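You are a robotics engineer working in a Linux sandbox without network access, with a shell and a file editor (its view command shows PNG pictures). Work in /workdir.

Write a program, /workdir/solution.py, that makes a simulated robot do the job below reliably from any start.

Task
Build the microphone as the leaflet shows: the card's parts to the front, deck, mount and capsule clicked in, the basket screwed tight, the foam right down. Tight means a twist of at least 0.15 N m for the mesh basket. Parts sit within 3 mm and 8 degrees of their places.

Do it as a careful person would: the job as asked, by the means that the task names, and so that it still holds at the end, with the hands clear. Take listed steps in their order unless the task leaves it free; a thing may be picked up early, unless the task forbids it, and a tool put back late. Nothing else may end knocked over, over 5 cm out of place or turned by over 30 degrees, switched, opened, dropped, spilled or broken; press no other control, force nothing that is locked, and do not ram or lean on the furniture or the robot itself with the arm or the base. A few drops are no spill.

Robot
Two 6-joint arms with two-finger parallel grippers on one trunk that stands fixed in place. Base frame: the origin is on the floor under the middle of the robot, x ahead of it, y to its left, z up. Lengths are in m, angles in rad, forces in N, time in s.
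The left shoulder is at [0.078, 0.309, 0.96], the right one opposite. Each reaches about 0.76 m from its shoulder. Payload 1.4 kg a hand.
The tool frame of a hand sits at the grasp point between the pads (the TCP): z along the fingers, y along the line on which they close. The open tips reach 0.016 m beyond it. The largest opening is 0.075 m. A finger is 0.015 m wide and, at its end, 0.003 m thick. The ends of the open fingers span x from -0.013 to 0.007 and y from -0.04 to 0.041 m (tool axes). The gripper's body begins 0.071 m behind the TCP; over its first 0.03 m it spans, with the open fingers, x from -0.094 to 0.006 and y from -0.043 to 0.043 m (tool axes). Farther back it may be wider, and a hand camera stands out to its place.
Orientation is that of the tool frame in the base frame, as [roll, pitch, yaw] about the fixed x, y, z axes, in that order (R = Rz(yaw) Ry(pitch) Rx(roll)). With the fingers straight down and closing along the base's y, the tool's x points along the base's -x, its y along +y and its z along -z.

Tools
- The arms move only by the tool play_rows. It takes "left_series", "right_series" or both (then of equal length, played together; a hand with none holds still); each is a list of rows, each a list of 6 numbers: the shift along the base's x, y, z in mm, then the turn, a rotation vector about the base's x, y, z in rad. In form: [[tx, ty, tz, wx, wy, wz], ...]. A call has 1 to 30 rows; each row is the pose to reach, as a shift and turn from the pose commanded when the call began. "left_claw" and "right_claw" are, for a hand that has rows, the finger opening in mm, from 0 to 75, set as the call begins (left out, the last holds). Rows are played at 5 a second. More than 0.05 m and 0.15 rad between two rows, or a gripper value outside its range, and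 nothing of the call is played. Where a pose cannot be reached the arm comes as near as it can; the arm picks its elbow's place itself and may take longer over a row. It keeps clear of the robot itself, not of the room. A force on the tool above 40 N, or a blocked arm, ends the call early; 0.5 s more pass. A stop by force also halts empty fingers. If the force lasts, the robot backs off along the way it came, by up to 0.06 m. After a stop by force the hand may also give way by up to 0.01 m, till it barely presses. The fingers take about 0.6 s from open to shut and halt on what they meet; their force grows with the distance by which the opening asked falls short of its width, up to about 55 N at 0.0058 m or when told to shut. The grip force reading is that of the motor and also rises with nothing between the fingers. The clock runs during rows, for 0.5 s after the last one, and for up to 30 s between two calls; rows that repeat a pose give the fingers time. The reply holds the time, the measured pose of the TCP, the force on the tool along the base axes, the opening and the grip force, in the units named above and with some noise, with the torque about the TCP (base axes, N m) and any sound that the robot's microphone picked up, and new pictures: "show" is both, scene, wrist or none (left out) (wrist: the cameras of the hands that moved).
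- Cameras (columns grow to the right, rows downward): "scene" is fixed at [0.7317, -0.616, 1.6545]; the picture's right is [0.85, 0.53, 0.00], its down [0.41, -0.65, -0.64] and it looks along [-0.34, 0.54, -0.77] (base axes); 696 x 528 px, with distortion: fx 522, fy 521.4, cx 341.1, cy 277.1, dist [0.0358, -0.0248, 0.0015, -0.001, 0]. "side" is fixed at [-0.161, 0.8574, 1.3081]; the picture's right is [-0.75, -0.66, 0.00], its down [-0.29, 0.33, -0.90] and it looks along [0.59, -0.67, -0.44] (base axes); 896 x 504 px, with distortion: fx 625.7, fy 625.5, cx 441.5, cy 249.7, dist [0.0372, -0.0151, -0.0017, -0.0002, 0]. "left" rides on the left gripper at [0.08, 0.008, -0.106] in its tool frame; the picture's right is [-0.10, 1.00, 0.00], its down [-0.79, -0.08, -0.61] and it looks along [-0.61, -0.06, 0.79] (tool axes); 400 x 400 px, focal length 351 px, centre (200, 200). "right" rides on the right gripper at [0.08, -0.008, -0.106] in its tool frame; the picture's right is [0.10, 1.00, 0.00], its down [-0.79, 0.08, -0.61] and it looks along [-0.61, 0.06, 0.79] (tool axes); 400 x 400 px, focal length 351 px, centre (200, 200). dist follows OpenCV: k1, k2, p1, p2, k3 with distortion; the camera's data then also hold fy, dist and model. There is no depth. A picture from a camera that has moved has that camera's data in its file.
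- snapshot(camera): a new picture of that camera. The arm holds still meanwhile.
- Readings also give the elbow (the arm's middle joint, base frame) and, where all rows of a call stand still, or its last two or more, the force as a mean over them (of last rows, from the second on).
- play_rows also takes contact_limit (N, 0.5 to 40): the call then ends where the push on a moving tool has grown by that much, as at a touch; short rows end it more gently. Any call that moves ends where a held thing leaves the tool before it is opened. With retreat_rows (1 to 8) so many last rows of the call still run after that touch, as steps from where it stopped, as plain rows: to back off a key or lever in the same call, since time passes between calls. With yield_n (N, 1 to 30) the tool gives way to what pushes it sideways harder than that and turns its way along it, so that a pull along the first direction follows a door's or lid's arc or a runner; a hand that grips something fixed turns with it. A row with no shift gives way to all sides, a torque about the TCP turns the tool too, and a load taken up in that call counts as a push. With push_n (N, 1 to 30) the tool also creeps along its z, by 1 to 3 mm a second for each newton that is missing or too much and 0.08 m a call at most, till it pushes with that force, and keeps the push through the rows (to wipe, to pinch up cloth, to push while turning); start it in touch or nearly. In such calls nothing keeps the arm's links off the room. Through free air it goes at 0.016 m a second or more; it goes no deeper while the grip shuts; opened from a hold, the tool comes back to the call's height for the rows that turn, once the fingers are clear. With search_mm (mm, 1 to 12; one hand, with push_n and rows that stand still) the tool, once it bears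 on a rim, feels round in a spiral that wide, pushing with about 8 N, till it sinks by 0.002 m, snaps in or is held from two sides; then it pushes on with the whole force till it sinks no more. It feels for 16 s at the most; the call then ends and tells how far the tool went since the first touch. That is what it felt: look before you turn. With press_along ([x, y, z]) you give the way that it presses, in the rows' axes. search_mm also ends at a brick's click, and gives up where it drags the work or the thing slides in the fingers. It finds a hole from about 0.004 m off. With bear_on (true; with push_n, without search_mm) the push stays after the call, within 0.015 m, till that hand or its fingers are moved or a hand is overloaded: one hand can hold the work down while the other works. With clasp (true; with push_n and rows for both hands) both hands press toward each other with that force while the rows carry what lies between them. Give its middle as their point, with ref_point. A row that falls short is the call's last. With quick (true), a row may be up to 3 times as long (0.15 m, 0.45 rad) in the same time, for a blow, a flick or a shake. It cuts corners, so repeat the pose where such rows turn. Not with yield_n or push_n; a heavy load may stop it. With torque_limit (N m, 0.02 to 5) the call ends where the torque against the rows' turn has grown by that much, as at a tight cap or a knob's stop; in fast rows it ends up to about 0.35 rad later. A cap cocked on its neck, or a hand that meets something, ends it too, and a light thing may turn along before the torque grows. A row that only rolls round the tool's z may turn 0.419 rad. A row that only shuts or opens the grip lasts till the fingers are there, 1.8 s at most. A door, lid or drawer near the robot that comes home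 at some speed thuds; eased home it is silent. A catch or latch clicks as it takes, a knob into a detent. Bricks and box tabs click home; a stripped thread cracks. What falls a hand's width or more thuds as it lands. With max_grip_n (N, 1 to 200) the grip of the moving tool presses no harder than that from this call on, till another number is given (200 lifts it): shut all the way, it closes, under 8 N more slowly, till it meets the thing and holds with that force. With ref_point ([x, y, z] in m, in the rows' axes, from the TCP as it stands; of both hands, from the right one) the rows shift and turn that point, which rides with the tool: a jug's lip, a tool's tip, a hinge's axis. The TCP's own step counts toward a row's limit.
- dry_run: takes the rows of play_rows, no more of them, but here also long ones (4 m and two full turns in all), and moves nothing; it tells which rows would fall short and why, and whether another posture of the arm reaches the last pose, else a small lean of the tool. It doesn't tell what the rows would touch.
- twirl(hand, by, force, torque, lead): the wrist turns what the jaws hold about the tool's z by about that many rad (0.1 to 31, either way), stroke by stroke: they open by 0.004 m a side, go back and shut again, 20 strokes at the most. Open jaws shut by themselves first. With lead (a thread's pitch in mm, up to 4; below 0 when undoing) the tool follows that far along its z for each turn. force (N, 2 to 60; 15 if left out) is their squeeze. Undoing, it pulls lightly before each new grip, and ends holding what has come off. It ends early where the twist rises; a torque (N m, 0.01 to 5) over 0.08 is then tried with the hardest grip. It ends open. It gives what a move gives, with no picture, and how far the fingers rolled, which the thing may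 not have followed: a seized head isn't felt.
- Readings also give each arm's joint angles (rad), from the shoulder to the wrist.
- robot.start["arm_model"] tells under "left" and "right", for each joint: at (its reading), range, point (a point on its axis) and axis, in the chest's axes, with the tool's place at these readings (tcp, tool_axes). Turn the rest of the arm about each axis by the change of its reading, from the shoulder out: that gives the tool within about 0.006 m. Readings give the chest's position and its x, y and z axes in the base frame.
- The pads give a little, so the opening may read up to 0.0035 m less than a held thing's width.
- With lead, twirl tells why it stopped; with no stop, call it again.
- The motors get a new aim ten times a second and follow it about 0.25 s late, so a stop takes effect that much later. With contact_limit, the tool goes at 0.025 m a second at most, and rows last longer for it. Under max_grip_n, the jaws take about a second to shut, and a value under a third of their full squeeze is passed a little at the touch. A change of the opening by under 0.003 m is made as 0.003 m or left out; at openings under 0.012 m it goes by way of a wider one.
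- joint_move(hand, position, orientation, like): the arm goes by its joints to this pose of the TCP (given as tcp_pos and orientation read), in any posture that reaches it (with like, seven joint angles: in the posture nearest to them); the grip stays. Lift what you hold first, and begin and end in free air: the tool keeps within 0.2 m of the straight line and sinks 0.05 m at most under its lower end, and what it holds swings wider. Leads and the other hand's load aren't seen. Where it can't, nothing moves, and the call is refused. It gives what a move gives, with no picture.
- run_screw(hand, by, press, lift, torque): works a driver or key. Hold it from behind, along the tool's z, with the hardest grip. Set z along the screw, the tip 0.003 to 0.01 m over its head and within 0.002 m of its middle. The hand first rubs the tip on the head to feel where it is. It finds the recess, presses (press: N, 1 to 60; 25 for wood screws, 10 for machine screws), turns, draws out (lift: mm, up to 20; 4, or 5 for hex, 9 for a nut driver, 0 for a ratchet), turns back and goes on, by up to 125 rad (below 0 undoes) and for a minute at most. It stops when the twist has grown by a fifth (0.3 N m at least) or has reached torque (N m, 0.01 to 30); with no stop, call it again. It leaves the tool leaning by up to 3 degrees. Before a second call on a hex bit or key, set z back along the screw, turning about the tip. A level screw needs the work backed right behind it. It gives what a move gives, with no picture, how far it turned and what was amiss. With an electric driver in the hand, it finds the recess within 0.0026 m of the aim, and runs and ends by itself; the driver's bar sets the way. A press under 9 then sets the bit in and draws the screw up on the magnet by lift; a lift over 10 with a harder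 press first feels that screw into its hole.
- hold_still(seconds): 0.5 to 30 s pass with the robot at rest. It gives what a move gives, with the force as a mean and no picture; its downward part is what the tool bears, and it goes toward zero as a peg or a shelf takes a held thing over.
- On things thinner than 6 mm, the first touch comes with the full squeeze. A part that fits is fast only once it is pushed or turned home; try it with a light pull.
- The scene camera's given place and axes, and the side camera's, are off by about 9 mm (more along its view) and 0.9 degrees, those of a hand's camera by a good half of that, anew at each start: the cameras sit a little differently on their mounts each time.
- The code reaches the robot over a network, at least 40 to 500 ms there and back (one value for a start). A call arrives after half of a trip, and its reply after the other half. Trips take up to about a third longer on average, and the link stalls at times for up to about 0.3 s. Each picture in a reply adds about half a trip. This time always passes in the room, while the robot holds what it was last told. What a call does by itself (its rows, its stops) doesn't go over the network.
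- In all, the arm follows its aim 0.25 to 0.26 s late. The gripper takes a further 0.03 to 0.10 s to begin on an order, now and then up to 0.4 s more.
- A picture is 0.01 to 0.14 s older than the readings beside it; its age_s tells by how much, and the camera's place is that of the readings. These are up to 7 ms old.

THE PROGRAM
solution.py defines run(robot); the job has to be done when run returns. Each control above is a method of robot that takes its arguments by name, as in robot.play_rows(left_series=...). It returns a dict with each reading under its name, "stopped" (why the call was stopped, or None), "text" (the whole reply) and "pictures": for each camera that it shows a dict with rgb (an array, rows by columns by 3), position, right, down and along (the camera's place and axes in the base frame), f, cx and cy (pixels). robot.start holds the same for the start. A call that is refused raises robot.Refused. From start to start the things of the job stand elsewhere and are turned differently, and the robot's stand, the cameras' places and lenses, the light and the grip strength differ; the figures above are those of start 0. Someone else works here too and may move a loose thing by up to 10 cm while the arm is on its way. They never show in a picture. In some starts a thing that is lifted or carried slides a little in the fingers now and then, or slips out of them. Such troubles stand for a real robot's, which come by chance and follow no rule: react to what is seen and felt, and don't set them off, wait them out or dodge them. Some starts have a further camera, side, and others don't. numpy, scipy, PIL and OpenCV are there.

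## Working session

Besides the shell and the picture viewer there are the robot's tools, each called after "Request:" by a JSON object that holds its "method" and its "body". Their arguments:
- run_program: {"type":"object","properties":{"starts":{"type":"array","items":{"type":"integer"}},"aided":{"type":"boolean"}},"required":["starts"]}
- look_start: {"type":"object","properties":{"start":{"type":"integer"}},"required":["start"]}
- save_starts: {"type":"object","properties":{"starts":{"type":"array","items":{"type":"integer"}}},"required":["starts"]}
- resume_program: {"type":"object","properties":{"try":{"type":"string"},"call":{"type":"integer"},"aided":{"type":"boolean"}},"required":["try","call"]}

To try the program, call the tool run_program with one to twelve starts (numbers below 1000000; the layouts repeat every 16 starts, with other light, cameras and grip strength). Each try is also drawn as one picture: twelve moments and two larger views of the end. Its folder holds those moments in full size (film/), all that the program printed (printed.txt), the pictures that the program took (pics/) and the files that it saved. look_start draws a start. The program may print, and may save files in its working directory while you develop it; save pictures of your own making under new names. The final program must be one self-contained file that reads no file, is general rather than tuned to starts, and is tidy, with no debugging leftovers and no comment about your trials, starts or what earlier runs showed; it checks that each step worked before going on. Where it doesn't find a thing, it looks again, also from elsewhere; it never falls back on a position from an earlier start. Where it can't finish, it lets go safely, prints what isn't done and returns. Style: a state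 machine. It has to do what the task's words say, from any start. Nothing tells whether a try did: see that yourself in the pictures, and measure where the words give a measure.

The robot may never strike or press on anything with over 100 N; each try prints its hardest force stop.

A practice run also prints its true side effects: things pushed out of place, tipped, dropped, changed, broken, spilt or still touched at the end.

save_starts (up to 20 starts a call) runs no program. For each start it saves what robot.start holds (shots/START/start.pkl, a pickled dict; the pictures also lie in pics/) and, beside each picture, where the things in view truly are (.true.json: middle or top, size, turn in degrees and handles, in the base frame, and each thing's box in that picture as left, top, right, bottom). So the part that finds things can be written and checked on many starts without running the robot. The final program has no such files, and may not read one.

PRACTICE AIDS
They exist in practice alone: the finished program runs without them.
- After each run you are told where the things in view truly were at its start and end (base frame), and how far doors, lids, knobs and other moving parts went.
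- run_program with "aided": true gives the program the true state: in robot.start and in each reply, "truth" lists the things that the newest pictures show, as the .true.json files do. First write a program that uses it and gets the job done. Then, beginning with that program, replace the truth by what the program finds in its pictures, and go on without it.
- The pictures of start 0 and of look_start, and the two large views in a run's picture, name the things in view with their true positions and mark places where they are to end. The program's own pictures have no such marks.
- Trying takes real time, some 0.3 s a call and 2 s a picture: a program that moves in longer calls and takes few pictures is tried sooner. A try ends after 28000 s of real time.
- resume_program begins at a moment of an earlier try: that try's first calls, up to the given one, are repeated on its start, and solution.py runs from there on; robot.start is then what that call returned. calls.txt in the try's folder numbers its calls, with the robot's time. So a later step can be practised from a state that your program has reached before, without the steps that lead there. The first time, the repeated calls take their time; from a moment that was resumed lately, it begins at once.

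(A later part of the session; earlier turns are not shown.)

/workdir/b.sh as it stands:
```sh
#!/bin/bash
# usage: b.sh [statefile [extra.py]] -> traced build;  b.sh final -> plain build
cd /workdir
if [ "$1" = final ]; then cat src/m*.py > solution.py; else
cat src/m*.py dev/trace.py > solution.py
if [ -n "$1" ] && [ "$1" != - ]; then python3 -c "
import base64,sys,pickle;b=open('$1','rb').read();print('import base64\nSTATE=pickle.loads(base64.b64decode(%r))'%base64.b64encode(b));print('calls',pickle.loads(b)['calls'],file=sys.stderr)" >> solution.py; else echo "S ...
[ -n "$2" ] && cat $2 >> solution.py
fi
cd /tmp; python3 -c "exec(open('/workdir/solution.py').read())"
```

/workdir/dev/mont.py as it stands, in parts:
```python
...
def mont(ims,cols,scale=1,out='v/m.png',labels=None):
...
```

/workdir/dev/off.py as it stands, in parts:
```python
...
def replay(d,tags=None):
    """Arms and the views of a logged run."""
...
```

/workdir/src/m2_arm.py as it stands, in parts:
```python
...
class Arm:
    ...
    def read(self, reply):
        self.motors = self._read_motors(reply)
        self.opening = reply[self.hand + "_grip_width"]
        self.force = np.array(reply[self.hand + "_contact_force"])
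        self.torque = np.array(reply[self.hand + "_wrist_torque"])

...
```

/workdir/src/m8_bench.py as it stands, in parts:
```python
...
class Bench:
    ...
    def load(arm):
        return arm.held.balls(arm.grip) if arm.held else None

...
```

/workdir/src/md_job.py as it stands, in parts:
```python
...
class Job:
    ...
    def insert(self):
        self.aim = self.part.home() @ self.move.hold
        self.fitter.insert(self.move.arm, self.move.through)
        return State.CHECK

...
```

```bash
cd /workdir && grep -n "left the tool" runs/04[34]*/trace.txt runs/038*/trace.txt | grep STOP | cut -c1-60 | tr '\n' ';'; cat dev/calls.py; sed -n 192,222p runs/044_start47/trace.txt | cut -c1-190; python3 dev/calls.py 044_start47 606 628 | cut -c1-200
```

```text
runs/043_start5/trace.txt:19:51 STOP stopped in row 10 (left;runs/043_start5/trace.txt:74:218 STOP stopped in row 4 (left;runs/043_start6/trace.txt:171:614 STOP stopped in row 4 (rig;runs/043_start8/trace.txt:121:355 STOP stopped in row 8 (rig;runs/043_start8/trace.txt:185:686 STOP stopped in row 1 (rig;runs/044_start33/trace.txt:69:190 STOP stopped in row 6 (lef;runs/044_start39/trace.txt:202:783 STOP stopped in row 1 (ri;runs/044_start44/trace.txt:37:85 STOP stopped in row 6 (righ;runs/044_start45/trace.txt:163:564 STOP stopped in row 1 (le;runs/044_start46/trace.txt:177:546 STOP stopped in row 1 (ri;runs/044_start47/trace.txt:203:625 STOP stopped in row 5 (ri;runs/044_start5/trace.txt:162:610 STOP stopped in row 1 (rig;runs/038_start2/trace.txt:169:622 STOP stopped in row 1 (rig;runs/038_start3/trace.txt:189:611 STOP stopped in row 1 (rig;runs/038_start4/trace.txt:119:301 STOP stopped in row 7 (rig;"""usage: calls.py RUN a b: what the moving arm did in these calls"""
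import pickle,sys,numpy as np
np.set_printoptions(precision=1,suppress=True,linewidth=190)
d=pickle.load(open(f'/workdir/runs/{sys.argv[1]}/log.pkl','rb'))
for i in range(int(sys.argv[2]),int(sys.argv[3])+1):
    l=d['log'][i-1-d['base']];a=l['args'];r=l['reply'];h='left' if 'left_series' in a or a.get('hand')=='left' else 'right';s=np.array(a.get(h+'_series',[[0]*6]))
    print(i,h[0],len(s),s[-1]*[1,1,1,57.3,57.3,57.3],a.get(h+'_claw',''),a.get('show',''),np.array(r[h+'_tcp_pos'])*1e3,'F',np.array(r[h+'_contact_force']),f"w{r[h+'_grip_width']*1e3:.1f}",r['stopped'] or '',r.get('heard') or '')
604     stroke 18.9 True 1 1 2 5 5 1 1 7 4 7 -2 5 4 10 10 11 15 16 12 21 18 20 21 24 41 deck0
606 CHECK basket t1699
609   ex T basket 97/80/176 96/93/103 0/0/0 99/94/113 76/70/71 0/0/0 0/0/0 d[ 0.6  0.5 -3.9  0.1 -0.8  0. ] off[-0.1  0.   0.9][ 1.1 -0.3 -0. ] TRUE xy[0. 0.] z138 yaw-43 tilt0
609 NEXT_PART basket t1708
609 CHOOSE foam t1708
609   move right cost2.3 w58 lean30 through=True goal=None
609 TAKE foam t1708
613   ex  foam 74/93/188 d[-0.3  0.6 -0.1 -0.  -0.   0.5] 
619   taken w54.3/57.6 dev[-0.5  0.3  0.8]
620 INSERT foam t1742
624   ex  foam 60/86/341 88/92/104 0/0/0 99/93/116 92/77/63 0/0/0 0/0/0 97/83/147 d[ 2.8 -0.5  5.  -1.   1.2 -3.1] off[-0.8 -0.1 56.9][-0.  -1.4  0. ] TRUE xy[-2.  2.] z209 yaw17 tilt2
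625 STOP stopped in row 5 (right hand): the held thing left the tool; the commanded pose is now the measured one
626 TROUBLE a move ended early (stopped in row 5 (right hand): the held thing left the tool; the commanded pose is now the measured one)
626 RECOVER foam t1768
629   ex  foam 77/87/220 d[-0.3  0.3  4.7  1.1 -0.8  2.8] off[-2.9  4.  50.1][0.2 0.8 0. ] TRUE xy[-1.  1.] z205 yaw15 tilt2
630 LOCATE foam t1775
630 CHOOSE foam t1775
630   move right cost1.6 w54 lean30 through=True goal=None
630 TAKE foam t1775
630 INSERT foam t1775
633   ex  foam 74/90/345 0/76/0 0/0/0 94/88/72 81/72/63 0/0/0 0/0/0 96/82/162 d[ 0.5 -0.5 -0.4  0.5 -0.6  0.6] off[ 2.2 -2.3 66.2][ 0.7 -0.1 -0. ] TRUE xy[-5. -1.] z219 yaw-13 tilt2
643   ex  foam 69/90/338 0/92/0 0/0/0 96/90/72 79/74/57 0/0/0 0/0/0 97/81/149 d[-0.7  0.7  0.9 -0.4 -0.9  0.8] off[-0.8  0.1 57.7][1.1 1.1 0. ] TRUE xy[-3.  1.] z210 yaw-12 tilt3
647   ex  foam 73/90/339 0/91/0 0/0/0 99/89/68 79/74/57 0/0/0 0/0/0 96/82/142 d[-0.   0.3  0.2 -0.2 -0.4  0.6] off[-0.4 -0.6 56.3][1.1 1.5 0. ] TRUE xy[-4.  1.] z208 yaw-12 tilt3
649   ex  foam 72/91/340 0/0/0 0/0/0 96/89/69 79/73/58 0/0/0 0/0/0 96/82/142 d[-0.4  0.2  0.2 -0.1 -1.2  0.4] off[ 0.2  0.2 56. ][2.3 2.1 0. ] TRUE xy[-3.  0.] z208 yaw-11 tilt3
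655   ex  foam 74/91/341 0/0/0 0/0/0 97/90/68 84/72/58 0/0/0 0/0/0 98/81/141 d[-0.2  0.5  0.3 -1.  -0.1 -1. ] off[-0.2 -0.6 57.2][0.8 1.2 0. ] TRUE xy[-3.  1.] z211 yaw-11 tilt1
656     sink 48 h44.4
656     lower 46 h44.4
659 CHECK foam t1841
664   ex T foam 85/95/180 0/0/0 0/0/0 97/91/66 96/80/69 0/0/0 0/0/0 100/77/45 d[  1.6   0.3 -44.8   0.5   1.5  -1. ] off[ 0.  -0.4 -0.2][-1.9  0.5 -0. ] TRUE xy[0. 0.] z154 yaw-16 tilt0
664 NEXT_PART foam t1859
664 FINISH  t1859
606 l 10 [-7.4  5.  37.7 -0.1 -0.1  0. ]   [416.9  41.2 990.9] F [ 2.2 -1.   1.7] w59.0  
607 l 1 [0. 0. 0. 0. 0. 0.] 75.0  [417.   41.3 990.8] F [ 1.3 -0.2  2.1] w75.0  
608 l 15 [-51.7  -6.9   8.1  19.6 -18.6  23.2]   [364.6  35.5 991.9] F [ 0.9 -2.   0.2] w75.0  
609 l 1 [0. 0. 0. 0. 0. 0.]  wrist [364.5  35.4 991.9] F [ 3.2 -3.7  0.9] w75.0  
610 l 30 [-141.4  345.9    3.5  -23.5   31.4   17.1]   [ 230.   383.6 1001.1] F [4.4 0.1 1.7] w75.0  
611 l 1 [ 8.2  3.9 -1.6  1.1  0.6  0.5]   [ 230.4  383.8 1000.8] F [-1.2 -0.5  0.2] w75.0  
612 r 21 [ 236.2  162.  -132.4   -1.4  -24.   -21. ]   [ 485.3 -212.2  871.4] F [-1.3 -1.  -1. ] w75.0  
613 r 1 [0. 0. 0. 0. 0. 0.]  wrist [ 485.3 -212.4  871.4] F [-0.5 -0.7 -0.1] w75.0  
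614 r 1 [0. 0. 0. 0. 0. 0.] 75.0  [ 485.3 -212.4  871.4] F [-1.6 -0.5 -0.1] w75.0  
615 r 8 [  8.7  -2.4 -31.6  -0.1  -0.1   0.6]   [ 497.2 -214.3  841.6] F [2.6 0.1 0.8] w75.0  
616 r 4 [ 0.6 -0.  -2.  -0.1  0.4  0.4]   [ 492.5 -215.8  836. ] F [ 0.7 -0.1 -0.6] w75.0  
617 r 9 [  3.7  -1.5 -14.6   0.   -0.4  -0.4]   [ 497.2 -217.1  821.1] F [ 1.3 -0.2 -0.1] w75.0  
618 r 4 [ 0.4 -0.1 -1.1 -0.1  0.1  0.2]   [ 497.1 -217.6  820.9] F [ 1.7  0.4 -0.9] w75.0  
619 r 1 [0. 0. 0. 0. 0. 0.] 54.099999999999994  [ 497.1 -217.6  820.9] F [2.4 0.2 0.7] w54.3  
620 r 11 [ 0.2 -0.4 41.4  0.1 -0.2 -0. ]   [ 495.8 -217.4  855.9] F [ 1.4  0.5 -0.6] w54.3  
621 r 30 [-79.7 250.5 171.4  -3.1  -2.   77.4]   [ 413.8   28.  1046.3] F [ 1.1 -0.2  3.9] w54.3  
622 r 4 [-4.4  0.1 12.3  1.  -0.4  0.7]   [ 413.7   32.8 1043.4] F [-1.3 -0.4 -1.2] w54.3  
623 l 21 [  84.4 -275.7   13.8  -49.5  -24.    10.9]   [ 314.9  109.2 1015.7] F [-0.3  0.7  0.7] w75.0  
624 l 1 [0. 0. 0. 0. 0. 0.]  wrist [ 314.9  109.2 1015.6] F [-0.7  0.1  0. ] w75.0  
625 r 7 [ 0.3 -2.5  1.3  1.9 -0.3 -2.3]   [ 415.2   30.2 1039.5] F [-0.8  0.2  0.1] w54.1 stopped in row 5 (right hand): the held thing left the tool; the commanded pose is now the measured one 
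626 r 1 [0. 0. 0. 0. 0. 0.]   [ 414.9   30.7 1039.4] F [0.  0.6 0. ] w54.1  
627 l 4 [-1.8  0.9  3.5 -0.2 -0.5  0.2]   [ 315.4  109.8 1015.7] F [ 2.3 -0.8 -0.3] w75.0  
628 r 4 [-0.3  0.5 -0.1  0.   0.   0.1]   [ 414.6   31.1 1039.4] F [ 0.6 -0.6 -1.1] w54.1  
```

```bash
cd /workdir && ./b.sh
```

```text
(no output)
```

Request:
{"method": "run_program", "body": {"starts": [48,57,58,60,59,55], "aided": true}}

```text
start 48: the program ran to its end; ended at 1545 s after 655 calls; force stops 0; side effects: none; picture: runs/045_start48/film.png
truly, at the start (base frame, m): microphone foot middle [0.458, -0.132, 0.833], turned 5.0 degrees; circuit card middle [0.49, -0.023, 0.774], turned -39.0 degrees; body tube middle [0.601, 0.015, 0.809], turned -53.0 degrees; foam hood middle [0.554, -0.372, 0.801], turned -170.0 degrees; capsule deck middle [0.546, 0.101, 0.78], turned -88.0 degrees; capsule mount middle [0.461, 0.097, 0.783], turned -88.0 degrees; microphone capsule middle [0.475, -0.252, 0.794], turned -88.0 degrees; mesh basket middle [0.577, -0.267, 0.792], turned 13.0 degrees; microphone leaflet middle [0.516, 0.506, 0.893], turned -86.0 degrees; microphone kit board middle [0.514, -0.121, 0.779], turned -88.0 degrees; cassette deck dub button middle [0.695, -0.175, 0.826], slid to -0.0 (shut 0.0, open 0.002); cassette deck stop button middle [0.695, -0.135, 0.826], slid to -0.0 (shut 0.0, open 0.002); cassette deck input knob middle [0.71, -0.245, 0.831], turned to 162.0 degrees (shut 0.0, open 270.0); cassette deck forward button middle [0.695, -0.095, 0.826], slid to -0.0 (shut 0.0, open 0.002); disc writer write button middle [0.68, -0.387, 0.802], slid to -0.0 (shut 0.0, open 0.002); red test lead first plug middle [0.67, 0.416, 0.766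], turned 180.0 degrees
truly, at the end (base frame, m): microphone foot middle [0.48, -0.15, 0.833], turned 90.0 degrees; circuit card middle [0.485, -0.151, 0.856], turned 90.0 degrees; body tube middle [0.479, -0.15, 0.857], turned -28.0 degrees; foam hood middle [0.48, -0.15, 0.955], turned -169.0 degrees; capsule deck middle [0.48, -0.15, 0.902], turned -91.0 degrees; capsule mount middle [0.48, -0.15, 0.916], turned -93.0 degrees; microphone capsule middle [0.48, -0.15, 0.944], turned -92.0 degrees; mesh basket middle [0.48, -0.15, 0.942], turned 74.0 degrees; microphone leaflet middle [0.516, 0.506, 0.893], turned -86.0 degrees; microphone kit board middle [0.514, -0.12, 0.779], turned -88.0 degrees
truly, parts that move: cassette deck dub button slides from 0 (shut) to 2 (open) mm: -0 at the start, -0 to -0 on the way, -0 at the end; cassette deck stop button slides from 0 (shut) to 2 (open) mm: -0 at the start, -0 to -0 on the way, -0 at the end; cassette deck input knob turns from 0 (shut) to 270 (open) degrees: 162 at the start, 162 to 162 on the way, 162 at the end; cassette deck forward button slides from 0 (shut) to 2 (open) mm: -0 at the start, -0 to -0 on the way, -0 at the end; disc writer write button slides from 0 (shut) to 2 (open) mm: -0 at the start, -0 to -0 on the way, -0 at the end; cassette deck rewind button slides from 0 (shut) to 2 (open) mm: -0 at the start, -0 to -0 on the way, -0 at the end; cassette deck play button slides from 0 (shut) to 2 (open) mm: -0 at the start, -0 to -0 on the way, -0 at the end; cable tester test button slides from 0 (shut) to 2 (open) mm: -0 at the start, -0 to -0 on the way, -0 at the end
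The microphone is built.

start 57: the program ran to its end; ended at 1699 s after 706 calls; force stops 0; side effects: none; picture: runs/045_start57/film.png
truly, at the start (base frame, m): microphone foot middle [0.404, -0.083, 0.833], turned -17.0 degrees; circuit card middle [0.432, 0.068, 0.774], turned -82.0 degrees; body tube middle [0.448, 0.252, 0.8], turned -135.0 degrees; foam hood middle [0.422, -0.4, 0.798], turned 47.0 degrees; capsule deck middle [0.511, 0.117, 0.78], turned -89.0 degrees; capsule mount middle [0.413, 0.108, 0.774], turned -35.0 degrees; microphone capsule middle [0.433, -0.234, 0.794], turned -89.0 degrees; mesh basket middle [0.51, -0.238, 0.792], turned 178.0 degrees; microphone kit board middle [0.475, -0.103, 0.779], turned -89.0 degrees; cassette deck power switch middle [0.659, 0.11, 0.835], turned to 0.0 degrees (shut 0.0, open 50.0); cassette deck rewind button middle [0.645, 0.035, 0.826], slid to -0.0 (shut 0.0, open 0.002); cassette deck play button middle [0.645, -0.005, 0.826], slid to -0.0 (shut 0.0, open 0.002); cassette deck forward button middle [0.645, -0.045, 0.826], slid to -0.0 (shut 0.0, open 0.002); cable tester test button middle [0.642, 0.295, 0.807], slid to -0.0 (shut 0.0, open 0.002); disc writer verify button middle [0.63, -0.453, 0.802], slid to -0.0 (shut 0.0, open 0.002); cassette deck stop button middle [0.645, -0.085, 0.826], slid to -0.0 (shut 0.0, open 0.002)
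truly, at the end (base frame, m): microphone foot middle [0.407, -0.086, 0.833], turned 89.0 degrees; circuit card middle [0.413, -0.085, 0.856], turned 89.0 degrees; body tube middle [0.407, -0.086, 0.857], turned 107.0 degrees; foam hood middle [0.407, -0.087, 0.955], turned 156.0 degrees; capsule deck middle [0.407, -0.086, 0.902], turned -91.0 degrees; capsule mount middle [0.407, -0.086, 0.916], turned -90.0 degrees; microphone capsule middle [0.407, -0.086, 0.944], turned -89.0 degrees; mesh basket middle [0.407, -0.086, 0.942], turned -84.0 degrees; microphone leaflet middle [0.449, 0.531, 0.893], turned -90.0 degrees; microphone kit board middle [0.477, -0.104, 0.779], turned -89.0 degrees; disc writer write button middle [0.63, -0.337, 0.802], slid to -0.0 (shut 0.0, open 0.002); disc writer verify button middle [0.63, -0.453, 0.802], slid to -0.0 (shut 0.0, open 0.002); cable tester test button middle [0.642, 0.295, 0.807], slid to -0.0 (shut 0.0, open 0.002); red test lead first plug middle [0.62, 0.466, 0.766], turned 180.0 degrees
truly, parts that move: cassette deck power switch turns from 0 (shut) to 50 (open) degrees: 0 at the start, 0 to 0 on the way, 0 at the end; cassette deck rewind button slides from 0 (shut) to 2 (open) mm: -0 at the start, -0 to -0 on the way, -0 at the end; cassette deck play button slides from 0 (shut) to 2 (open) mm: -0 at the start, -0 to -0 on the way, -0 at the end; cassette deck forward button slides from 0 (shut) to 2 (open) mm: -0 at the start, -0 to -0 on the way, -0 at the end; cable tester test button slides from 0 (shut) to 2 (open) mm: -0 at the start, -0 to -0 on the way, -0 at the end; disc writer verify button slides from 0 (shut) to 2 (open) mm: -0 at the start, -0 to -0 on the way, -0 at the end; cassette deck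 stop button slides from 0 (shut) to 2 (open) mm: -0 at the start, -0 to -0 on the way, -0 at the end; disc writer write button slides from 0 (shut) to 2 (open) mm: -0 at the start, -0 to -0 on the way, -0 at the end
take: the fingers do not get round the mount
take: the mount is not where it was expected
The microphone is built.

start 58: the program ran to its end; ended at 1576 s after 696 calls; force stops 0; side effects: none; picture: runs/045_start58/film.png
truly, at the start (base frame, m): microphone foot middle [0.446, -0.091, 0.833], turned -170.0 degrees; circuit card middle [0.453, 0.025, 0.774], turned -80.0 degrees; body tube middle [0.442, 0.279, 0.8], turned -91.0 degrees; foam hood middle [0.557, -0.342, 0.801], turned -109.0 degrees; capsule deck middle [0.554, 0.157, 0.78], turned -91.0 degrees; capsule mount middle [0.45, 0.157, 0.774], turned -160.0 degrees; microphone capsule middle [0.464, -0.192, 0.794], turned -91.0 degrees; mesh basket middle [0.554, -0.198, 0.804], turned -91.0 degrees; microphone kit board middle [0.511, -0.063, 0.779], turned -91.0 degrees
truly, at the end (base frame, m): microphone foot middle [0.444, -0.091, 0.833], turned 88.0 degrees; circuit card middle [0.449, -0.092, 0.856], turned 88.0 degrees; body tube middle [0.444, -0.091, 0.857], turned 150.0 degrees; foam hood middle [0.444, -0.091, 0.955], turned -88.0 degrees; capsule deck middle [0.444, -0.091, 0.902], turned -94.0 degrees; capsule mount middle [0.444, -0.091, 0.916], turned 90.0 degrees; microphone capsule middle [0.444, -0.091, 0.944], turned -91.0 degrees; mesh basket middle [0.444, -0.091, 0.942], turned -59.0 degrees; microphone leaflet middle [0.537, 0.546, 0.893], turned -87.0 degrees
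truly, parts that move: cassette deck rewind button slides from 0 (shut) to 2 (open) mm: -0 at the start, -0 to -0 on the way, -0 at the end; cassette deck play button slides from 0 (shut) to 2 (open) mm: -0 at the start, -0 to -0 on the way, -0 at the end; cassette deck forward button slides from 0 (shut) to 2 (open) mm: -0 at the start, -0 to -0 on the way, -0 at the end; cassette deck power switch turns from 0 (shut) to 50 (open) degrees: 0 at the start, 0 to 0 on the way, 0 at the end; cassette deck stop button slides from 0 (shut) to 2 (open) mm: -0 at the start, -0 to -0 on the way, -0 at the end; cassette deck dub button slides from 0 (shut) to 2 (open) mm: -0 at the start, -0 to -0 on the way, -0 at the end; cassette deck input knob turns from 0 (shut) to 270 (open) degrees: 162 at the start, 162 to 162 on the way, 162 at the end; battery drawer slides from 0 (shut) to 336 (open) mm: 0 at the start, 0 to 0 on the way, 0 at the end
take: the tube is not where it was expected
The microphone is built.

start 60: the program ran to its end; ended at 1067 s after 442 calls; force stops 0; side effects: none; picture: runs/045_start60/film.png
truly, at the start (base frame, m): microphone foot middle [0.558, -0.101, 0.833], turned 120.0 degrees; circuit card middle [0.436, -0.007, 0.774], turned -5.0 degrees; body tube middle [0.597, 0.022, 0.809], turned -42.0 degrees; foam hood middle [0.497, -0.385, 0.801], turned 48.0 degrees; capsule deck middle [0.525, 0.116, 0.78], turned 18.0 degrees; capsule mount middle [0.447, 0.105, 0.774], turned 136.0 degrees; microphone capsule middle [0.464, -0.246, 0.794], turned -90.0 degrees; mesh basket middle [0.534, -0.268, 0.792], turned 9.0 degrees; microphone kit board middle [0.509, -0.116, 0.779], turned -90.0 degrees; microphone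 leaflet middle [0.535, 0.437, 0.893], turned -93.0 degrees; cable tester test button middle [0.692, 0.195, 0.807], slid to -0.0 (shut 0.0, open 0.002); cassette deck power switch middle [0.709, 0.01, 0.835], turned to 0.0 degrees (shut 0.0, open 50.0)
truly, at the end (base frame, m): microphone foot middle [0.473, -0.119, 0.833], turned 90.0 degrees; circuit card middle [0.479, -0.119, 0.856], turned 90.0 degrees; body tube middle [0.473, -0.119, 0.857], turned -90.0 degrees; foam hood middle [0.497, -0.385, 0.801], turned 48.0 degrees; capsule deck middle [0.473, -0.119, 0.902], turned -90.0 degrees; capsule mount middle [0.474, -0.119, 0.916], turned -89.0 degrees; microphone capsule middle [0.464, -0.246, 0.794], turned -90.0 degrees; mesh basket middle [0.534, -0.27, 0.792], turned -78.0 degrees; microphone leaflet middle [0.535, 0.437, 0.893], turned -93.0 degrees
truly, parts that move: cable tester test button slides from 0 (shut) to 2 (open) mm: -0 at the start, -0 to -0 on the way, -0 at the end; cassette deck power switch turns from 0 (shut) to 50 (open) degrees: 0 at the start, 0 to 0 on the way, 0 at the end; cassette deck rewind button slides from 0 (shut) to 2 (open) mm: -0 at the start, -0 to -0 on the way, -0 at the end; cassette deck play button slides from 0 (shut) to 2 (open) mm: -0 at the start, -0 to -0 on the way, -0 at the end; cassette deck forward button slides from 0 (shut) to 2 (open) mm: -0 at the start, -0 to -0 on the way, -0 at the end; cassette deck stop button slides from 0 (shut) to 2 (open) mm: -0 at the start, -0 to -0 on the way, -0 at the end; cassette deck dub button slides from 0 (shut) to 2 (open) mm: -0 at the start, -0 to -0 on the way, -0 at the end; cassette deck input knob turns from 0 (shut) to 270 (open) degrees: 162 at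 the start, 162 to 162 on the way, 162 at the end
set_down: a move ended early (stopped in row 10 (right hand): the held thing left the tool; the commanded pose is now the measured one)
Not done: mount, capsule, basket, foam

start 59: the program ran to its end; ended at 1679 s after 654 calls; force stops 0; side effects: none; picture: runs/045_start59/film.png
truly, at the start (base frame, m): microphone foot middle [0.502, 0.03, 0.833], turned 75.0 degrees; circuit card middle [0.399, 0.077, 0.774], turned 40.0 degrees; body tube middle [0.556, 0.185, 0.809], turned -117.0 degrees; foam hood middle [0.485, -0.305, 0.792], turned -172.0 degrees; capsule deck middle [0.482, 0.263, 0.78], turned 173.0 degrees; capsule mount middle [0.415, 0.265, 0.783], turned -90.0 degrees; microphone capsule middle [0.415, -0.085, 0.794], turned -90.0 degrees; mesh basket middle [0.505, -0.09, 0.804], turned -90.0 degrees; microphone kit board middle [0.46, 0.045, 0.779], turned -90.0 degrees; cassette deck rewind button middle [0.645, 0.135, 0.826], slid to -0.0 (shut 0.0, open 0.002); cassette deck play button middle [0.645, 0.095, 0.826], slid to -0.0 (shut 0.0, open 0.002); cassette deck power switch middle [0.659, 0.21, 0.835], turned to 0.0 degrees (shut 0.0, open 50.0); disc writer verify button middle [0.63, -0.353, 0.802], slid to -0.0 (shut 0.0, open 0.002); cassette deck forward button middle [0.645, 0.055, 0.826], slid to -0.0 (shut 0.0, open 0.002); drum sampler erase button middle [0.635, -0.525, 0.807], slid to -0.0 (shut 0.0, open 0.002); cassette deck stop button middle [0.645, 0.015, 0.826], slid to -0.0 (shut 0.0, open 0.002)
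truly, at the end (base frame, m): microphone foot middle [0.451, -0.011, 0.833], turned 88.0 degrees; circuit card middle [0.457, -0.011, 0.856], turned 88.0 degrees; body tube middle [0.451, -0.011, 0.857], turned -162.0 degrees; foam hood middle [0.452, -0.011, 0.955], turned -132.0 degrees; capsule deck middle [0.451, -0.011, 0.902], turned 87.0 degrees; capsule mount middle [0.451, -0.011, 0.916], turned -92.0 degrees; microphone capsule middle [0.451, -0.011, 0.944], turned -92.0 degrees; mesh basket middle [0.451, -0.011, 0.942], turned -104.0 degrees; microphone leaflet middle [0.446, 0.608, 0.893], turned -90.0 degrees; cable tester test button middle [0.642, 0.395, 0.807], slid to -0.0 (shut 0.0, open 0.002); disc writer verify button middle [0.63, -0.353, 0.802], slid to -0.0 (shut 0.0, open 0.002)
truly, parts that move: cassette deck rewind button slides from 0 (shut) to 2 (open) mm: -0 at the start, -0 to -0 on the way, -0 at the end; cassette deck play button slides from 0 (shut) to 2 (open) mm: -0 at the start, -0 to -0 on the way, -0 at the end; cassette deck power switch turns from 0 (shut) to 50 (open) degrees: 0 at the start, 0 to 0 on the way, 0 at the end; disc writer verify button slides from 0 (shut) to 2 (open) mm: -0 at the start, -0 to -0 on the way, -0 at the end; cassette deck forward button slides from 0 (shut) to 2 (open) mm: -0 at the start, -0 to -0 on the way, -0 at the end; drum sampler erase button slides from 0 (shut) to 2 (open) mm: -0 at the start, -0 to -0 on the way, -0 at the end; cassette deck stop button slides from 0 (shut) to 2 (open) mm: -0 at the start, -0 to -0 on the way, -0 at the end; cassette deck dub button slides from 0 (shut) to 2 (open) mm: -0 at the start, -0 to -0 on the way, -0 at the end
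take: a move ended early (stopped in row 1 (right hand): the held thing left the tool; the commanded pose is now the measured one)
The microphone is built.

start 55: the program ran to its end; ended at 1836 s after 697 calls; force stops 0; side effects: none; picture: runs/045_start55/film.png
truly, at the start (base frame, m): microphone foot middle [0.542, -0.051, 0.833], turned -177.0 degrees; circuit card middle [0.458, 0.024, 0.774], turned -53.0 degrees; body tube middle [0.419, -0.11, 0.809], turned -13.0 degrees; foam hood middle [0.493, -0.271, 0.801], turned -159.0 degrees; capsule deck middle [0.543, 0.186, 0.78], turned -88.0 degrees; capsule mount middle [0.468, 0.168, 0.774], turned 162.0 degrees; microphone capsule middle [0.473, -0.167, 0.794], turned -88.0 degrees; mesh basket middle [0.561, -0.149, 0.792], turned 162.0 degrees; microphone leaflet middle [0.536, 0.479, 0.893], turned -87.0 degrees; microphone kit board middle [0.513, -0.035, 0.779], turned -88.0 degrees; cassette deck dub button middle [0.695, -0.125, 0.826], slid to -0.0 (shut 0.0, open 0.002); cassette deck input knob middle [0.71, -0.195, 0.831], turned to 162.0 degrees (shut 0.0, open 270.0); disc writer write button middle [0.68, -0.337, 0.802], slid to -0.0 (shut 0.0, open 0.002); cassette deck stop button middle [0.695, -0.085, 0.826], slid to -0.0 (shut 0.0, open 0.002); cassette deck forward button middle [0.695, -0.045, 0.826], slid to -0.0 (shut 0.0, open 0.002)
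truly, at the end (base frame, m): microphone foot middle [0.491, -0.049, 0.833], turned 90.0 degrees; circuit card middle [0.497, -0.049, 0.856], turned 90.0 degrees; body tube middle [0.492, -0.049, 0.857], turned 39.0 degrees; foam hood middle [0.492, -0.049, 0.955], turned -109.0 degrees; capsule deck middle [0.491, -0.049, 0.902], turned -90.0 degrees; capsule mount middle [0.491, -0.049, 0.916], turned 91.0 degrees; microphone capsule middle [0.491, -0.049, 0.944], turned -87.0 degrees; mesh basket middle [0.491, -0.049, 0.942], turned -80.0 degrees; microphone leaflet middle [0.536, 0.479, 0.893], turned -87.0 degrees
truly, parts that move: cassette deck dub button slides from 0 (shut) to 2 (open) mm: -0 at the start, -0 to -0 on the way, -0 at the end; cassette deck input knob turns from 0 (shut) to 270 (open) degrees: 162 at the start, 162 to 162 on the way, 162 at the end; disc writer write button slides from 0 (shut) to 2 (open) mm: -0 at the start, -0 to -0 on the way, -0 at the end; cassette deck stop button slides from 0 (shut) to 2 (open) mm: -0 at the start, -0 to -0 on the way, -0 at the end; cassette deck forward button slides from 0 (shut) to 2 (open) mm: -0 at the start, -0 to -0 on the way, -0 at the end; cassette deck rewind button slides from 0 (shut) to 2 (open) mm: -0 at the start, -0 to -0 on the way, -0 at the end; cassette deck power switch turns from 0 (shut) to 50 (open) degrees: 0 at the start, 0 to 0 on the way, 0 at the end; cassette deck play button slides from 0 (shut) to 2 (open) mm: -0 at the start, -0 to -0 on the way, -0 at the end
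The microphone is built.
```

```bash
cd /workdir; python3 dev/sum.py 045 | cut -c1-330; tail -42 runs/045_start60/trace.txt | cut -c1-200
```

```text
045_start48 654 
  31 foot: r10w37>mat [45 MOVED mesh basket [-2. 9. 0.]] 
  54 card: r90w32>mat r70w32* =xy[6. 0.] z54 yaw0 tilt0 
  119 tube: r40w46 =xy[0. 0.] z48 yaw-118 tilt0 
  186 deck: r40w46* rim(235) =xy[0. 0.] z123 yaw-180 tilt0 push_home p24 <260 snap> p28 =xy[0. 0.] z122 yaw179 tilt0 
  266 mount: r30w16 p18 p21 <299 snap> p24 =xy[0. 0.] z132 yaw177 tilt0 
  306 capsule: r20w32 rim(334) p18 <341 snap> p21 =xy[0. 0.] z153 yaw177 tilt0 
  348 basket: r120w45>mat [353 MOVED mesh basket [ 1. -2. 0.]] [358 MOVED mesh basket [ 1. -7. 0.]] l90w45* =xy[0. 0.] z141 yaw-17 tilt0 s s s s s s s s <572 pop> <575 snap> s TIGHT(19.0: 16 23 22 21 32 deck-1) =xy[0. 0.] z138 yaw-16 tilt0 
  613 foam: r30w58 [629 STOP stopped in row 1 (right hand): the held thing left the tool; the comma] =xy[0. 0.] z154 yaw101 tilt0
045_start55 696 
  32 foot: r50w37>mat [48 MOVED mesh basket [-1. -2. 0.]] r20w37>mat 
  82 card: l80w32>mat l90w32* =xy[6. 0.] z54 yaw-1 tilt0 
  137 tube: r30w46 rim(192) =xy[-1. 0.] z48 yaw-51 tilt0 
  201 deck: l30w46 [213 MOVED capsule deck [ 0. -2. 0.]] p24 <240 snap> p28 =xy[0. 0.] z122 yaw-180 tilt0 
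  248 mount: l100w16>mat l90w16* =xy[0. 1.] z133 yaw0 tilt0 push_home p18 <341 snap> p21 =xy[0. 1.] z132 yaw1 tilt0 
  347 capsule: r30w32 rim(369) <386 snap> p18 =xy[0. 0.] z153 yaw-177 tilt0 
  393 basket: r50w45* =xy[0. 0.] z141 yaw-170 tilt0 s s s s s s s s s s s s TIGHT(19.0: 21 24 25 24 41 deck0) =xy[0. 0.] z138 yaw-170 tilt0 
  639 foam: r30w58 [648 STOP stopped in row 1 (right hand): the held thing left the tool; the comma] =xy[1. 0.] z154 yaw161 tilt0
045_start57 705 
  32 foot: l30w37>mat [50 MOVED mesh basket [0. 2. 0.]] 
  61 card: r80w32>mat r80w32* =xy[5. 0.] z54 yaw0 tilt1 
  119 tube: l40w46 rim(185) =xy[-1. 0.] z48 yaw18 tilt0 
  212 deck: l20w46 p24 <245 snap> p28 =xy[0. 0.] z122 yaw-180 tilt0 
  253 mount: l60w16* [289 TROUBLE the fingers do not get round the mount] l80w16* [303 MOVED capsule mount [ 4. -3. 0.]] [309 MOVED capsule mount [ 3. -3. 3.]] [312 MOVED capsule mount [-7. 7. 0.]] [314 TROUBLE the mount is not where it was expected] find(mount agr0.96 err[-6.3  2.9 -0.1]) l80w11* =xy[0. 0.] z133 yaw-179 tilt0 p
  385 capsule: r20w32 p18 <415 snap> p21 =xy[0. 0.] z153 yaw-178 tilt0 
  422 basket: r60w45* =xy[ 4. -2.] z141 yaw-173 tilt4 s s s <543 pop> <546 snap> s s s s s s TIGHT(18.8: 22 23 27 27 45 deck0) =xy[0. 0.] z138 yaw-173 tilt0 
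  665 foam: r30w58 [674 STOP stopped in row 1 (right hand): the held thing left the tool; the comma] =xy[ 0. -1.] z154 yaw67 tilt0
045_start58 695 
  32 foot: r20w37>mat 
  55 card: r70w32>mat r70w32* =xy[6. 0.] z54 yaw0 tilt0 
  110 tube: l40w46 [113 MOVED body tube [-27. 45. 0.]] [114 TROUBLE the tube is not where it was expected] find(tube agr0.15 err[ 74.1 155.1  -0.1]) find(tube agr0.95 err[ 3.3  3.2 -0.2]) l40w46 =xy[0. 0.] z48 yaw62 tilt0 
  214 deck: l30w46 <241 snap> p24 =xy[0. 0.] z122 yaw178 tilt0 
  249 mount: l70w16>mat l60w16* rim(295) =xy[0. 0.] z133 yaw-1 tilt0 push_home p18 <327 snap> p21 =xy[0. 0.] z132 yaw2 tilt0 
  333 capsule: r20w32 rim(371) rim(381) <403 snap> p18 =xy[0. 0.] z153 yaw-179 tilt0 
  410 basket: r30w45 =xy[0. 0.] z141 yaw-147 tilt0 s s s s s s s s s <608 pop> <611 snap> s TIGHT(19.1: 16 17 20 26 35 deck-2) =xy[0. 0.] z138 yaw-147 tilt0 
  650 foam: r30w58 [667 STOP stopped in row 1 (right hand): the held thing left the tool; the comma] =xy[0. 0.] z154 yaw-176 tilt0
045_start59 653 
  32 foot: l20w37>mat 
  58 card: l110w32>mat l80w32* =xy[6. 1.] z54 yaw0 tilt0 
  105 tube: l30w46 rim(149) rim(160) rim(175) =xy[0. 1.] z48 yaw110 tilt0 
  223 deck: l20w46 <252 snap> p24 =xy[0. 0.] z122 yaw-1 tilt0 
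  260 mount: l20w16 rim(296) p18 p21 <335 snap> p24 =xy[0. 0.] z132 yaw-180 tilt0 
  343 capsule: r30w32 <371 snap> p18 =xy[0. 0.] z153 yaw-180 tilt0 
  378 basket: r30w45 =xy[0. 0.] z141 yaw168 tilt0 s s s s s s s s s s TIGHT(19.0: 21 17 21 19 32 deck-1) =xy[0. 0.] z138 yaw168 tilt0 
  620 foam: r30w58 [631 STOP stopped in row 1 (right hand): the held thing left the tool; the comma] [632 TROUBLE a move ended early (stopped in row 1 (right hand): the held thing left] r28w54 =xy[1. 0.] z154 yaw140 tilt0
045_start60 441 
  32 foot: r30w37>mat [45 MOVED mesh basket [ 0. -2. 0.]] 
  56 card: r70w32>mat [72 STOP stopped in row 10 (right hand): the held thing left the tool; the comm] [73 TROUBLE a move ended early (stopped in row 10 (right hand): the held thing lef] find(card agr0.79 err[14.4  4.1 -0.4]) r70w32* =xy[6. 0.] z54 yaw0 tilt1 
  122 tube: l40w46 rim(211) =xy[0. 0.] z48 yaw-180 tilt0 
  221 deck: l40w46* =xy[ 0. -1.] z123 yaw-180 tilt0 push_home <287 snap> p24 =xy[0. 0.] z122 yaw-180 tilt0 
  293 mount: l60w16* =xy[0. 0.] z132 yaw-180 tilt180 push_home p18 p21 p24 p28 p32 =xy[0. 0.] z132 yaw-179 tilt180 push_home p18 p21 p24 p28 p32 =xy[0. 0.] z132 yaw-179 tilt180 push_home p18 p21 p24 p28 p32 =xy[1. 0.] z132 yaw-179 tilt180 push_home p18 p21 p24 p28 p32 =xy[1. 0.] z132 yaw-179 tilt180 push_home give_up
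356     press 32 h-1.4
359 CHECK mount t884
362   ex T mount 82/91/61 97/93/94 0/0/0 99/88/124 87/80/238 d[ 0.2 -1.1  0.7 -0.6 -1.1 -0.2] off[-0.2 -0.7 -0.7][-3.3  0.7 -0.4] TRUE xy[0. 0.] z132 yaw-179 tilt180
362 PUSH_HOME mount t889
365   ex  mount 76/86/63 96/94/27 0/0/0 100/84/76 93/73/252 d[-0.   0.3  0.4  0.3  0.3  0.4] off[-0.2 -0.7 -0.4][-2.9  0.4 -0.2] TRUE xy[0. 0.] z132 yaw-179 tilt180
372   taken w15.0/16.0 dev[0.  0.2 0.9]
372     lower 2 h-0.2
373     press 6 h-0.4
375     press 18 h-0.5
377     press 21 h-0.5
379     press 24 h-0.6
381     press 28 h-0.5
383     press 32 h-0.6
386 CHECK mount t940
389   ex T mount 83/91/59 94/92/104 0/0/0 99/87/127 90/80/228 d[ 0.3 -1.1  0.1  0.5 -1.2  0.8] off[-0.  -1.  -0.4][-4.2 -0.1  0.4] TRUE xy[0. 0.] z132 yaw-179 tilt180
389 PUSH_HOME mount t945
392   ex  mount 82/83/67 96/89/27 0/0/0 100/82/80 91/74/262 d[-0.3  0.1  0.3  0.3  0.7  0.2] off[-0.1 -0.9 -0.2][-3.5 -0.4  0.6] TRUE xy[0. 0.] z132 yaw-179 tilt180
397   taken w15.1/16.0 dev[0.  0.4 0.5]
397     lower 2 h-0.2
398     press 6 h-0.1
400     press 18 h-0.5
402     press 21 h-0.6
404     press 24 h-0.7
406     press 28 h-0.7
408     press 32 h-0.9
411 CHECK mount t994
414   ex T mount 78/91/58 93/92/158 0/0/0 99/88/137 90/79/220 d[-0.5 -1.  -0.1 -0.7  2.  -0.6] off[ 0.  -0.3 -1. ][-1.6  0.3  0.1] TRUE xy[1. 0.] z132 yaw-179 tilt180
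414 PUSH_HOME mount t1000
417   ex  mount 74/88/62 96/89/54 0/0/0 100/83/83 90/73/258 d[ 0.   0.1  0.4  0.  -0.2  0.3] off[-0.1 -0.4 -0.7][-1.7  0.3  0.1] TRUE xy[1. 0.] z132 yaw-179 tilt180
422   taken w15.1/16.0 dev[-0.  -0.2 -0. ]
422     lower 2 h-0.7
423     press 6 h-1.1
425     press 18 h-1.1
427     press 21 h-1.2
429     press 24 h-1.3
431     press 28 h-1.4
433     press 32 h-1.4
436 CHECK mount t1050
439   ex T mount 81/89/64 91/92/54 0/0/0 99/84/111 84/76/247 d[ 0.5  0.1  0.6  0.1 -1.7 -0.8] off[ 0.  -1.  -0.6][-3.5  0.3 -0.3] TRUE xy[1. 0.] z132 yaw-179 tilt180
439 PUSH_HOME mount t1055
439 GIVE_UP mount t1055
441 FINISH mount t1061
```

```bash
cd /workdir && grep -n "marks\|find mount" runs/04[345]*/trace.txt runs/038*/trace.txt | cut -c1-150 | sed 's/runs.//;s/trace.txt//' | grep -v "find mount.* -\?10\.\] err"; sed -n '/CHOOSE mount/,+12p' runs/045_start60/trace.txt | head -14 | cut -c1-200; cat dev/pics.py
```

```text
043_start0/:11:33   marks [140.1   0. ]
043_start5/:11:31   marks [72.3  0. ]
043_start6/:11:32   marks [0. 0.]
043_start6/:12:32   find mount agr0.53 odds0.31 n4211 at[ 416.4 -115.6  774.4] up[ 9.2 -3.8  0. ] err[  10.4 -373.6   -8.6]
043_start6/:14:44   marks [0. 0.]
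043_start6/:16:62   marks [123.2   0. ]
043_start8/:11:32   marks [75.7  0. ]
044_start32/:11:31   marks [155.2   0. ]
044_start33/:11:32   marks [60.6  0. ]
044_start39/:15:67   marks [ 0. -2.]
044_start39/:16:67   find mount agr0.95 odds1.90 n1871 at[459.1 173.3 774.6] up[3.  9.5 0. ] err[-8.9  5.3  0.6]
044_start39/:94:309   marks [191.8   0. ]
044_start41/:11:33   marks [ 0.  -2.8]
044_start41/:12:33   find mount agr0.86 odds1.88 n2512 at[409.8 110.7 774.6] up[ 5.7  8.2 -0. ] err[-3.2  2.7  0.6]
044_start42/:11:32   marks [-0.7 -0.3]
044_start42/:12:32   find mount agr0.95 odds0.68 n1817 at[455.2 161.8 774.6] up[ 3.5 -9.4  0. ] err[5.2 4.8 0.6]
044_start44/:11:33   marks [ 0.  -4.6]
044_start44/:12:33   find mount agr0.89 odds1.97 n1530 at[454.1 110.5 774.7] up[6.8 7.3 0. ] err[7.1 5.5 0.7]
044_start45/:11:31   marks [97.5  0. ]
044_start46/:11:30   marks [185.3   0. ]
044_start47/:11:30   marks [ 0.  -8.9]
044_start47/:12:30   find mount agr0.89 odds0.86 n1725 at[416.6 248.7 774.7] up[7.7 6.4 0. ] err[  4.6 -10.3   0.7]
044_start47/:99:232   marks [46.2  0. ]
044_start5/:11:31   marks [77.6  0. ]
045_start48/:11:31   marks [178.5   0. ]
045_start55/:11:32   marks [ 0.  -2.7]
045_start55/:12:32   find mount agr0.91 odds1.93 n1318 at[456.9 175.1 774.7] up[3.  9.5 0. ] err[-11.1   7.1   0.7]
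045_start55/:92:251   marks [230.7   0. ]
045_start55/:101:277   marks [213.8   0. ]
045_start57/:11:32   marks [-7.  0.]
045_start57/:12:32   find mount agr0.90 odds1.95 n2688 at[407.7 110.2 774.5] up[5.7 8.2 0. ] err[-5.3  2.2  0.5]
045_start57/:90:257   marks [-1.9  0. ]
045_start57/:91:262   marks [ 0.  59.2]
045_start57/:99:296   marks [159.7   0. ]
045_start57/:109:328   marks [16.  -0.4]
045_start57/:110:328   find mount agr0.96 odds1.69 n2497 at[409.7 110.9 776.9] up[-5.9 -8.1 -0. ] err[-6.3  2.9 -0.1]
045_start57/:112:330   marks [396.5   0. ]
045_start58/:11:32   marks [ 2.3 -4. ]
045_start58/:12:32   find mount agr0.93 odds0.41 n1644 at[454.8 161.4 774.5] up[-3.6  9.3  0. ] err[4.8 4.4 0.5]
045_start58/:91:252   marks [250.8   0. ]
045_start58/:100:276   marks [277.3   0. ]
045_start59/:11:32   marks [91.9  0. ]
045_start60/:11:32   marks [  0.  -33.3]
045_start60/:12:32   find mount agr0.93 odds2.04 n2930 at[454.4 109.3 774.6] up[ 6.9  7.2 -0. ] err[7.4 4.3 0.6]
045_start60/:99:297   marks [-46.9   0. ]
038_start2/:11:31   marks [68.7  0. ]
038_start3/:11:31   marks [-4.5  6.1]
038_start3/:12:31   find mount agr0.93 odds2.00 n1990 at[335.9 193.3 774.5] up[  0.4 -10.    0. ] err[-1.1 -4.7  0.5]
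038_start3/:78:195   marks [282.1   0. ]
038_start4/:11:30   marks [216.3   0. ]
038_start8/:11:33   marks [78.7  0. ]
293 CHOOSE mount t719
297   marks [-46.9   0. ]
297   move left cost8.3 w16 lean60 through=False goal=None
297 TAKE mount t739
300   ex  mount 96/88/57 d[ 0.2  0.4  0.   0.  -0.   0.2] 
308   taken w14.8/16.0 dev[-0.  -0.1 -0.1]
309 INSERT mount t761
313   ex  mount 98/76/82 79/79/292 0/0/0 95/81/179 91/85/432 d[ 0.3 -0.2  0.6  0.7 -1.2  0.3] off[-2.7 -0.8 22.8][-2.1 -0.5 -0.7] TRUE xy[ 0. -3.] z155 yaw-180 tilt178
321   ex  mount 99/77/81 78/78/299 0/0/0 94/83/195 93/84/421 d[ 0.1  0.  -0.1  0.1  0.6  0.1] off[-0.5 -0.1 15.8][-0.3 -0.1 -0.1] TRUE xy[ 0. -1.] z148 yaw-179 tilt180
322     sink 6 h7.6
323     lower 5 h3.7
324     press 3 h3.3
327 CHECK mount t808
"""usage: pics.py RUN a b [cols scale]: montage of the wrist pictures of these calls -> /tmp/m.png"""
import pickle,sys,numpy as np,cv2
d=pickle.load(open(f'/workdir/runs/{sys.argv[1]}/log.pkl','rb'));ims=[]
for i in range(int(sys.argv[2]),int(sys.argv[3])+1):
    for h,p in (d['log'][i-1-d['base']]['reply'].get('pictures') or {}).items():
        im=cv2.rotate((255*(p['rgb'][:330,:,::-1]/255.)**.7).astype(np.uint8),cv2.ROTATE_180);cv2.putText(im,f'{i}{h[0]}',(4,14),0,.5,(0,255,255),1);ims.append(im)
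c=int(sys.argv[4]) if len(sys.argv)>4 else min(3,len(ims));s=float(sys.argv[5]) if len(sys.argv)>5 else 1
ims+=[ims[0]*0]*(-len(ims)%c);cv2.imwrite('/tmp/m.png',cv2.resize(np.vstack([np.hstack(ims[k:k+c]) for k in range(0,len(ims),c)]),None,fx=s,fy=s,interpolation=cv2.INTER_AREA if s<1 else cv2.INTER_CUBIC))
```

```bash
cd /workdir && cat > /tmp/c.py <<'EOF'
exec(open('/workdir/dev/replay.py').read().split("if __name__")[0])
sys.path.insert(0,'/workdir/dev');from mont import mont
ims=[]
for run,calls in (('045_start60',(297,300)),('045_start57',(257,262)),('044_start47',(232,))):
  d=pickle.load(open(f'/workdir/runs/{run}/log.pkl','rb'))
  for i in calls:
    for h,p in (d['log'][i-1]['reply'].get('pictures') or {}).items():
        im=p['rgb'][50:210,120:280,::-1];ims.append(cv2.rotate(cv2.resize(im,None,fx=3,fy=3,interpolation=cv2.INTER_CUBIC),cv2.ROTATE_180))
mont(ims,3,1,'/tmp/m.png')
EOF
python3 /tmp/c.py; grep -n "MOUNT = " -A3 src/m4_shapes.py
```

```text
141:MOUNT = Shape(Solid("orange", np.array([(a * (8 - cut), b * (5.5 - cut), z) for a in (-1, 1) for b in (-1, 1)
142-                                        for cut, z in ((1.2, 0), (0, 2), (0, 29))]) / 1e3),
143-              cuboid("slot", 4.3, 1.7, (28, 29.05)))
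144-CAPSULE = Shape(drum("brass", 16, -4.8, 4.8, frame((0, 0, 0.0273), about(X, np.pi / 2))),
```

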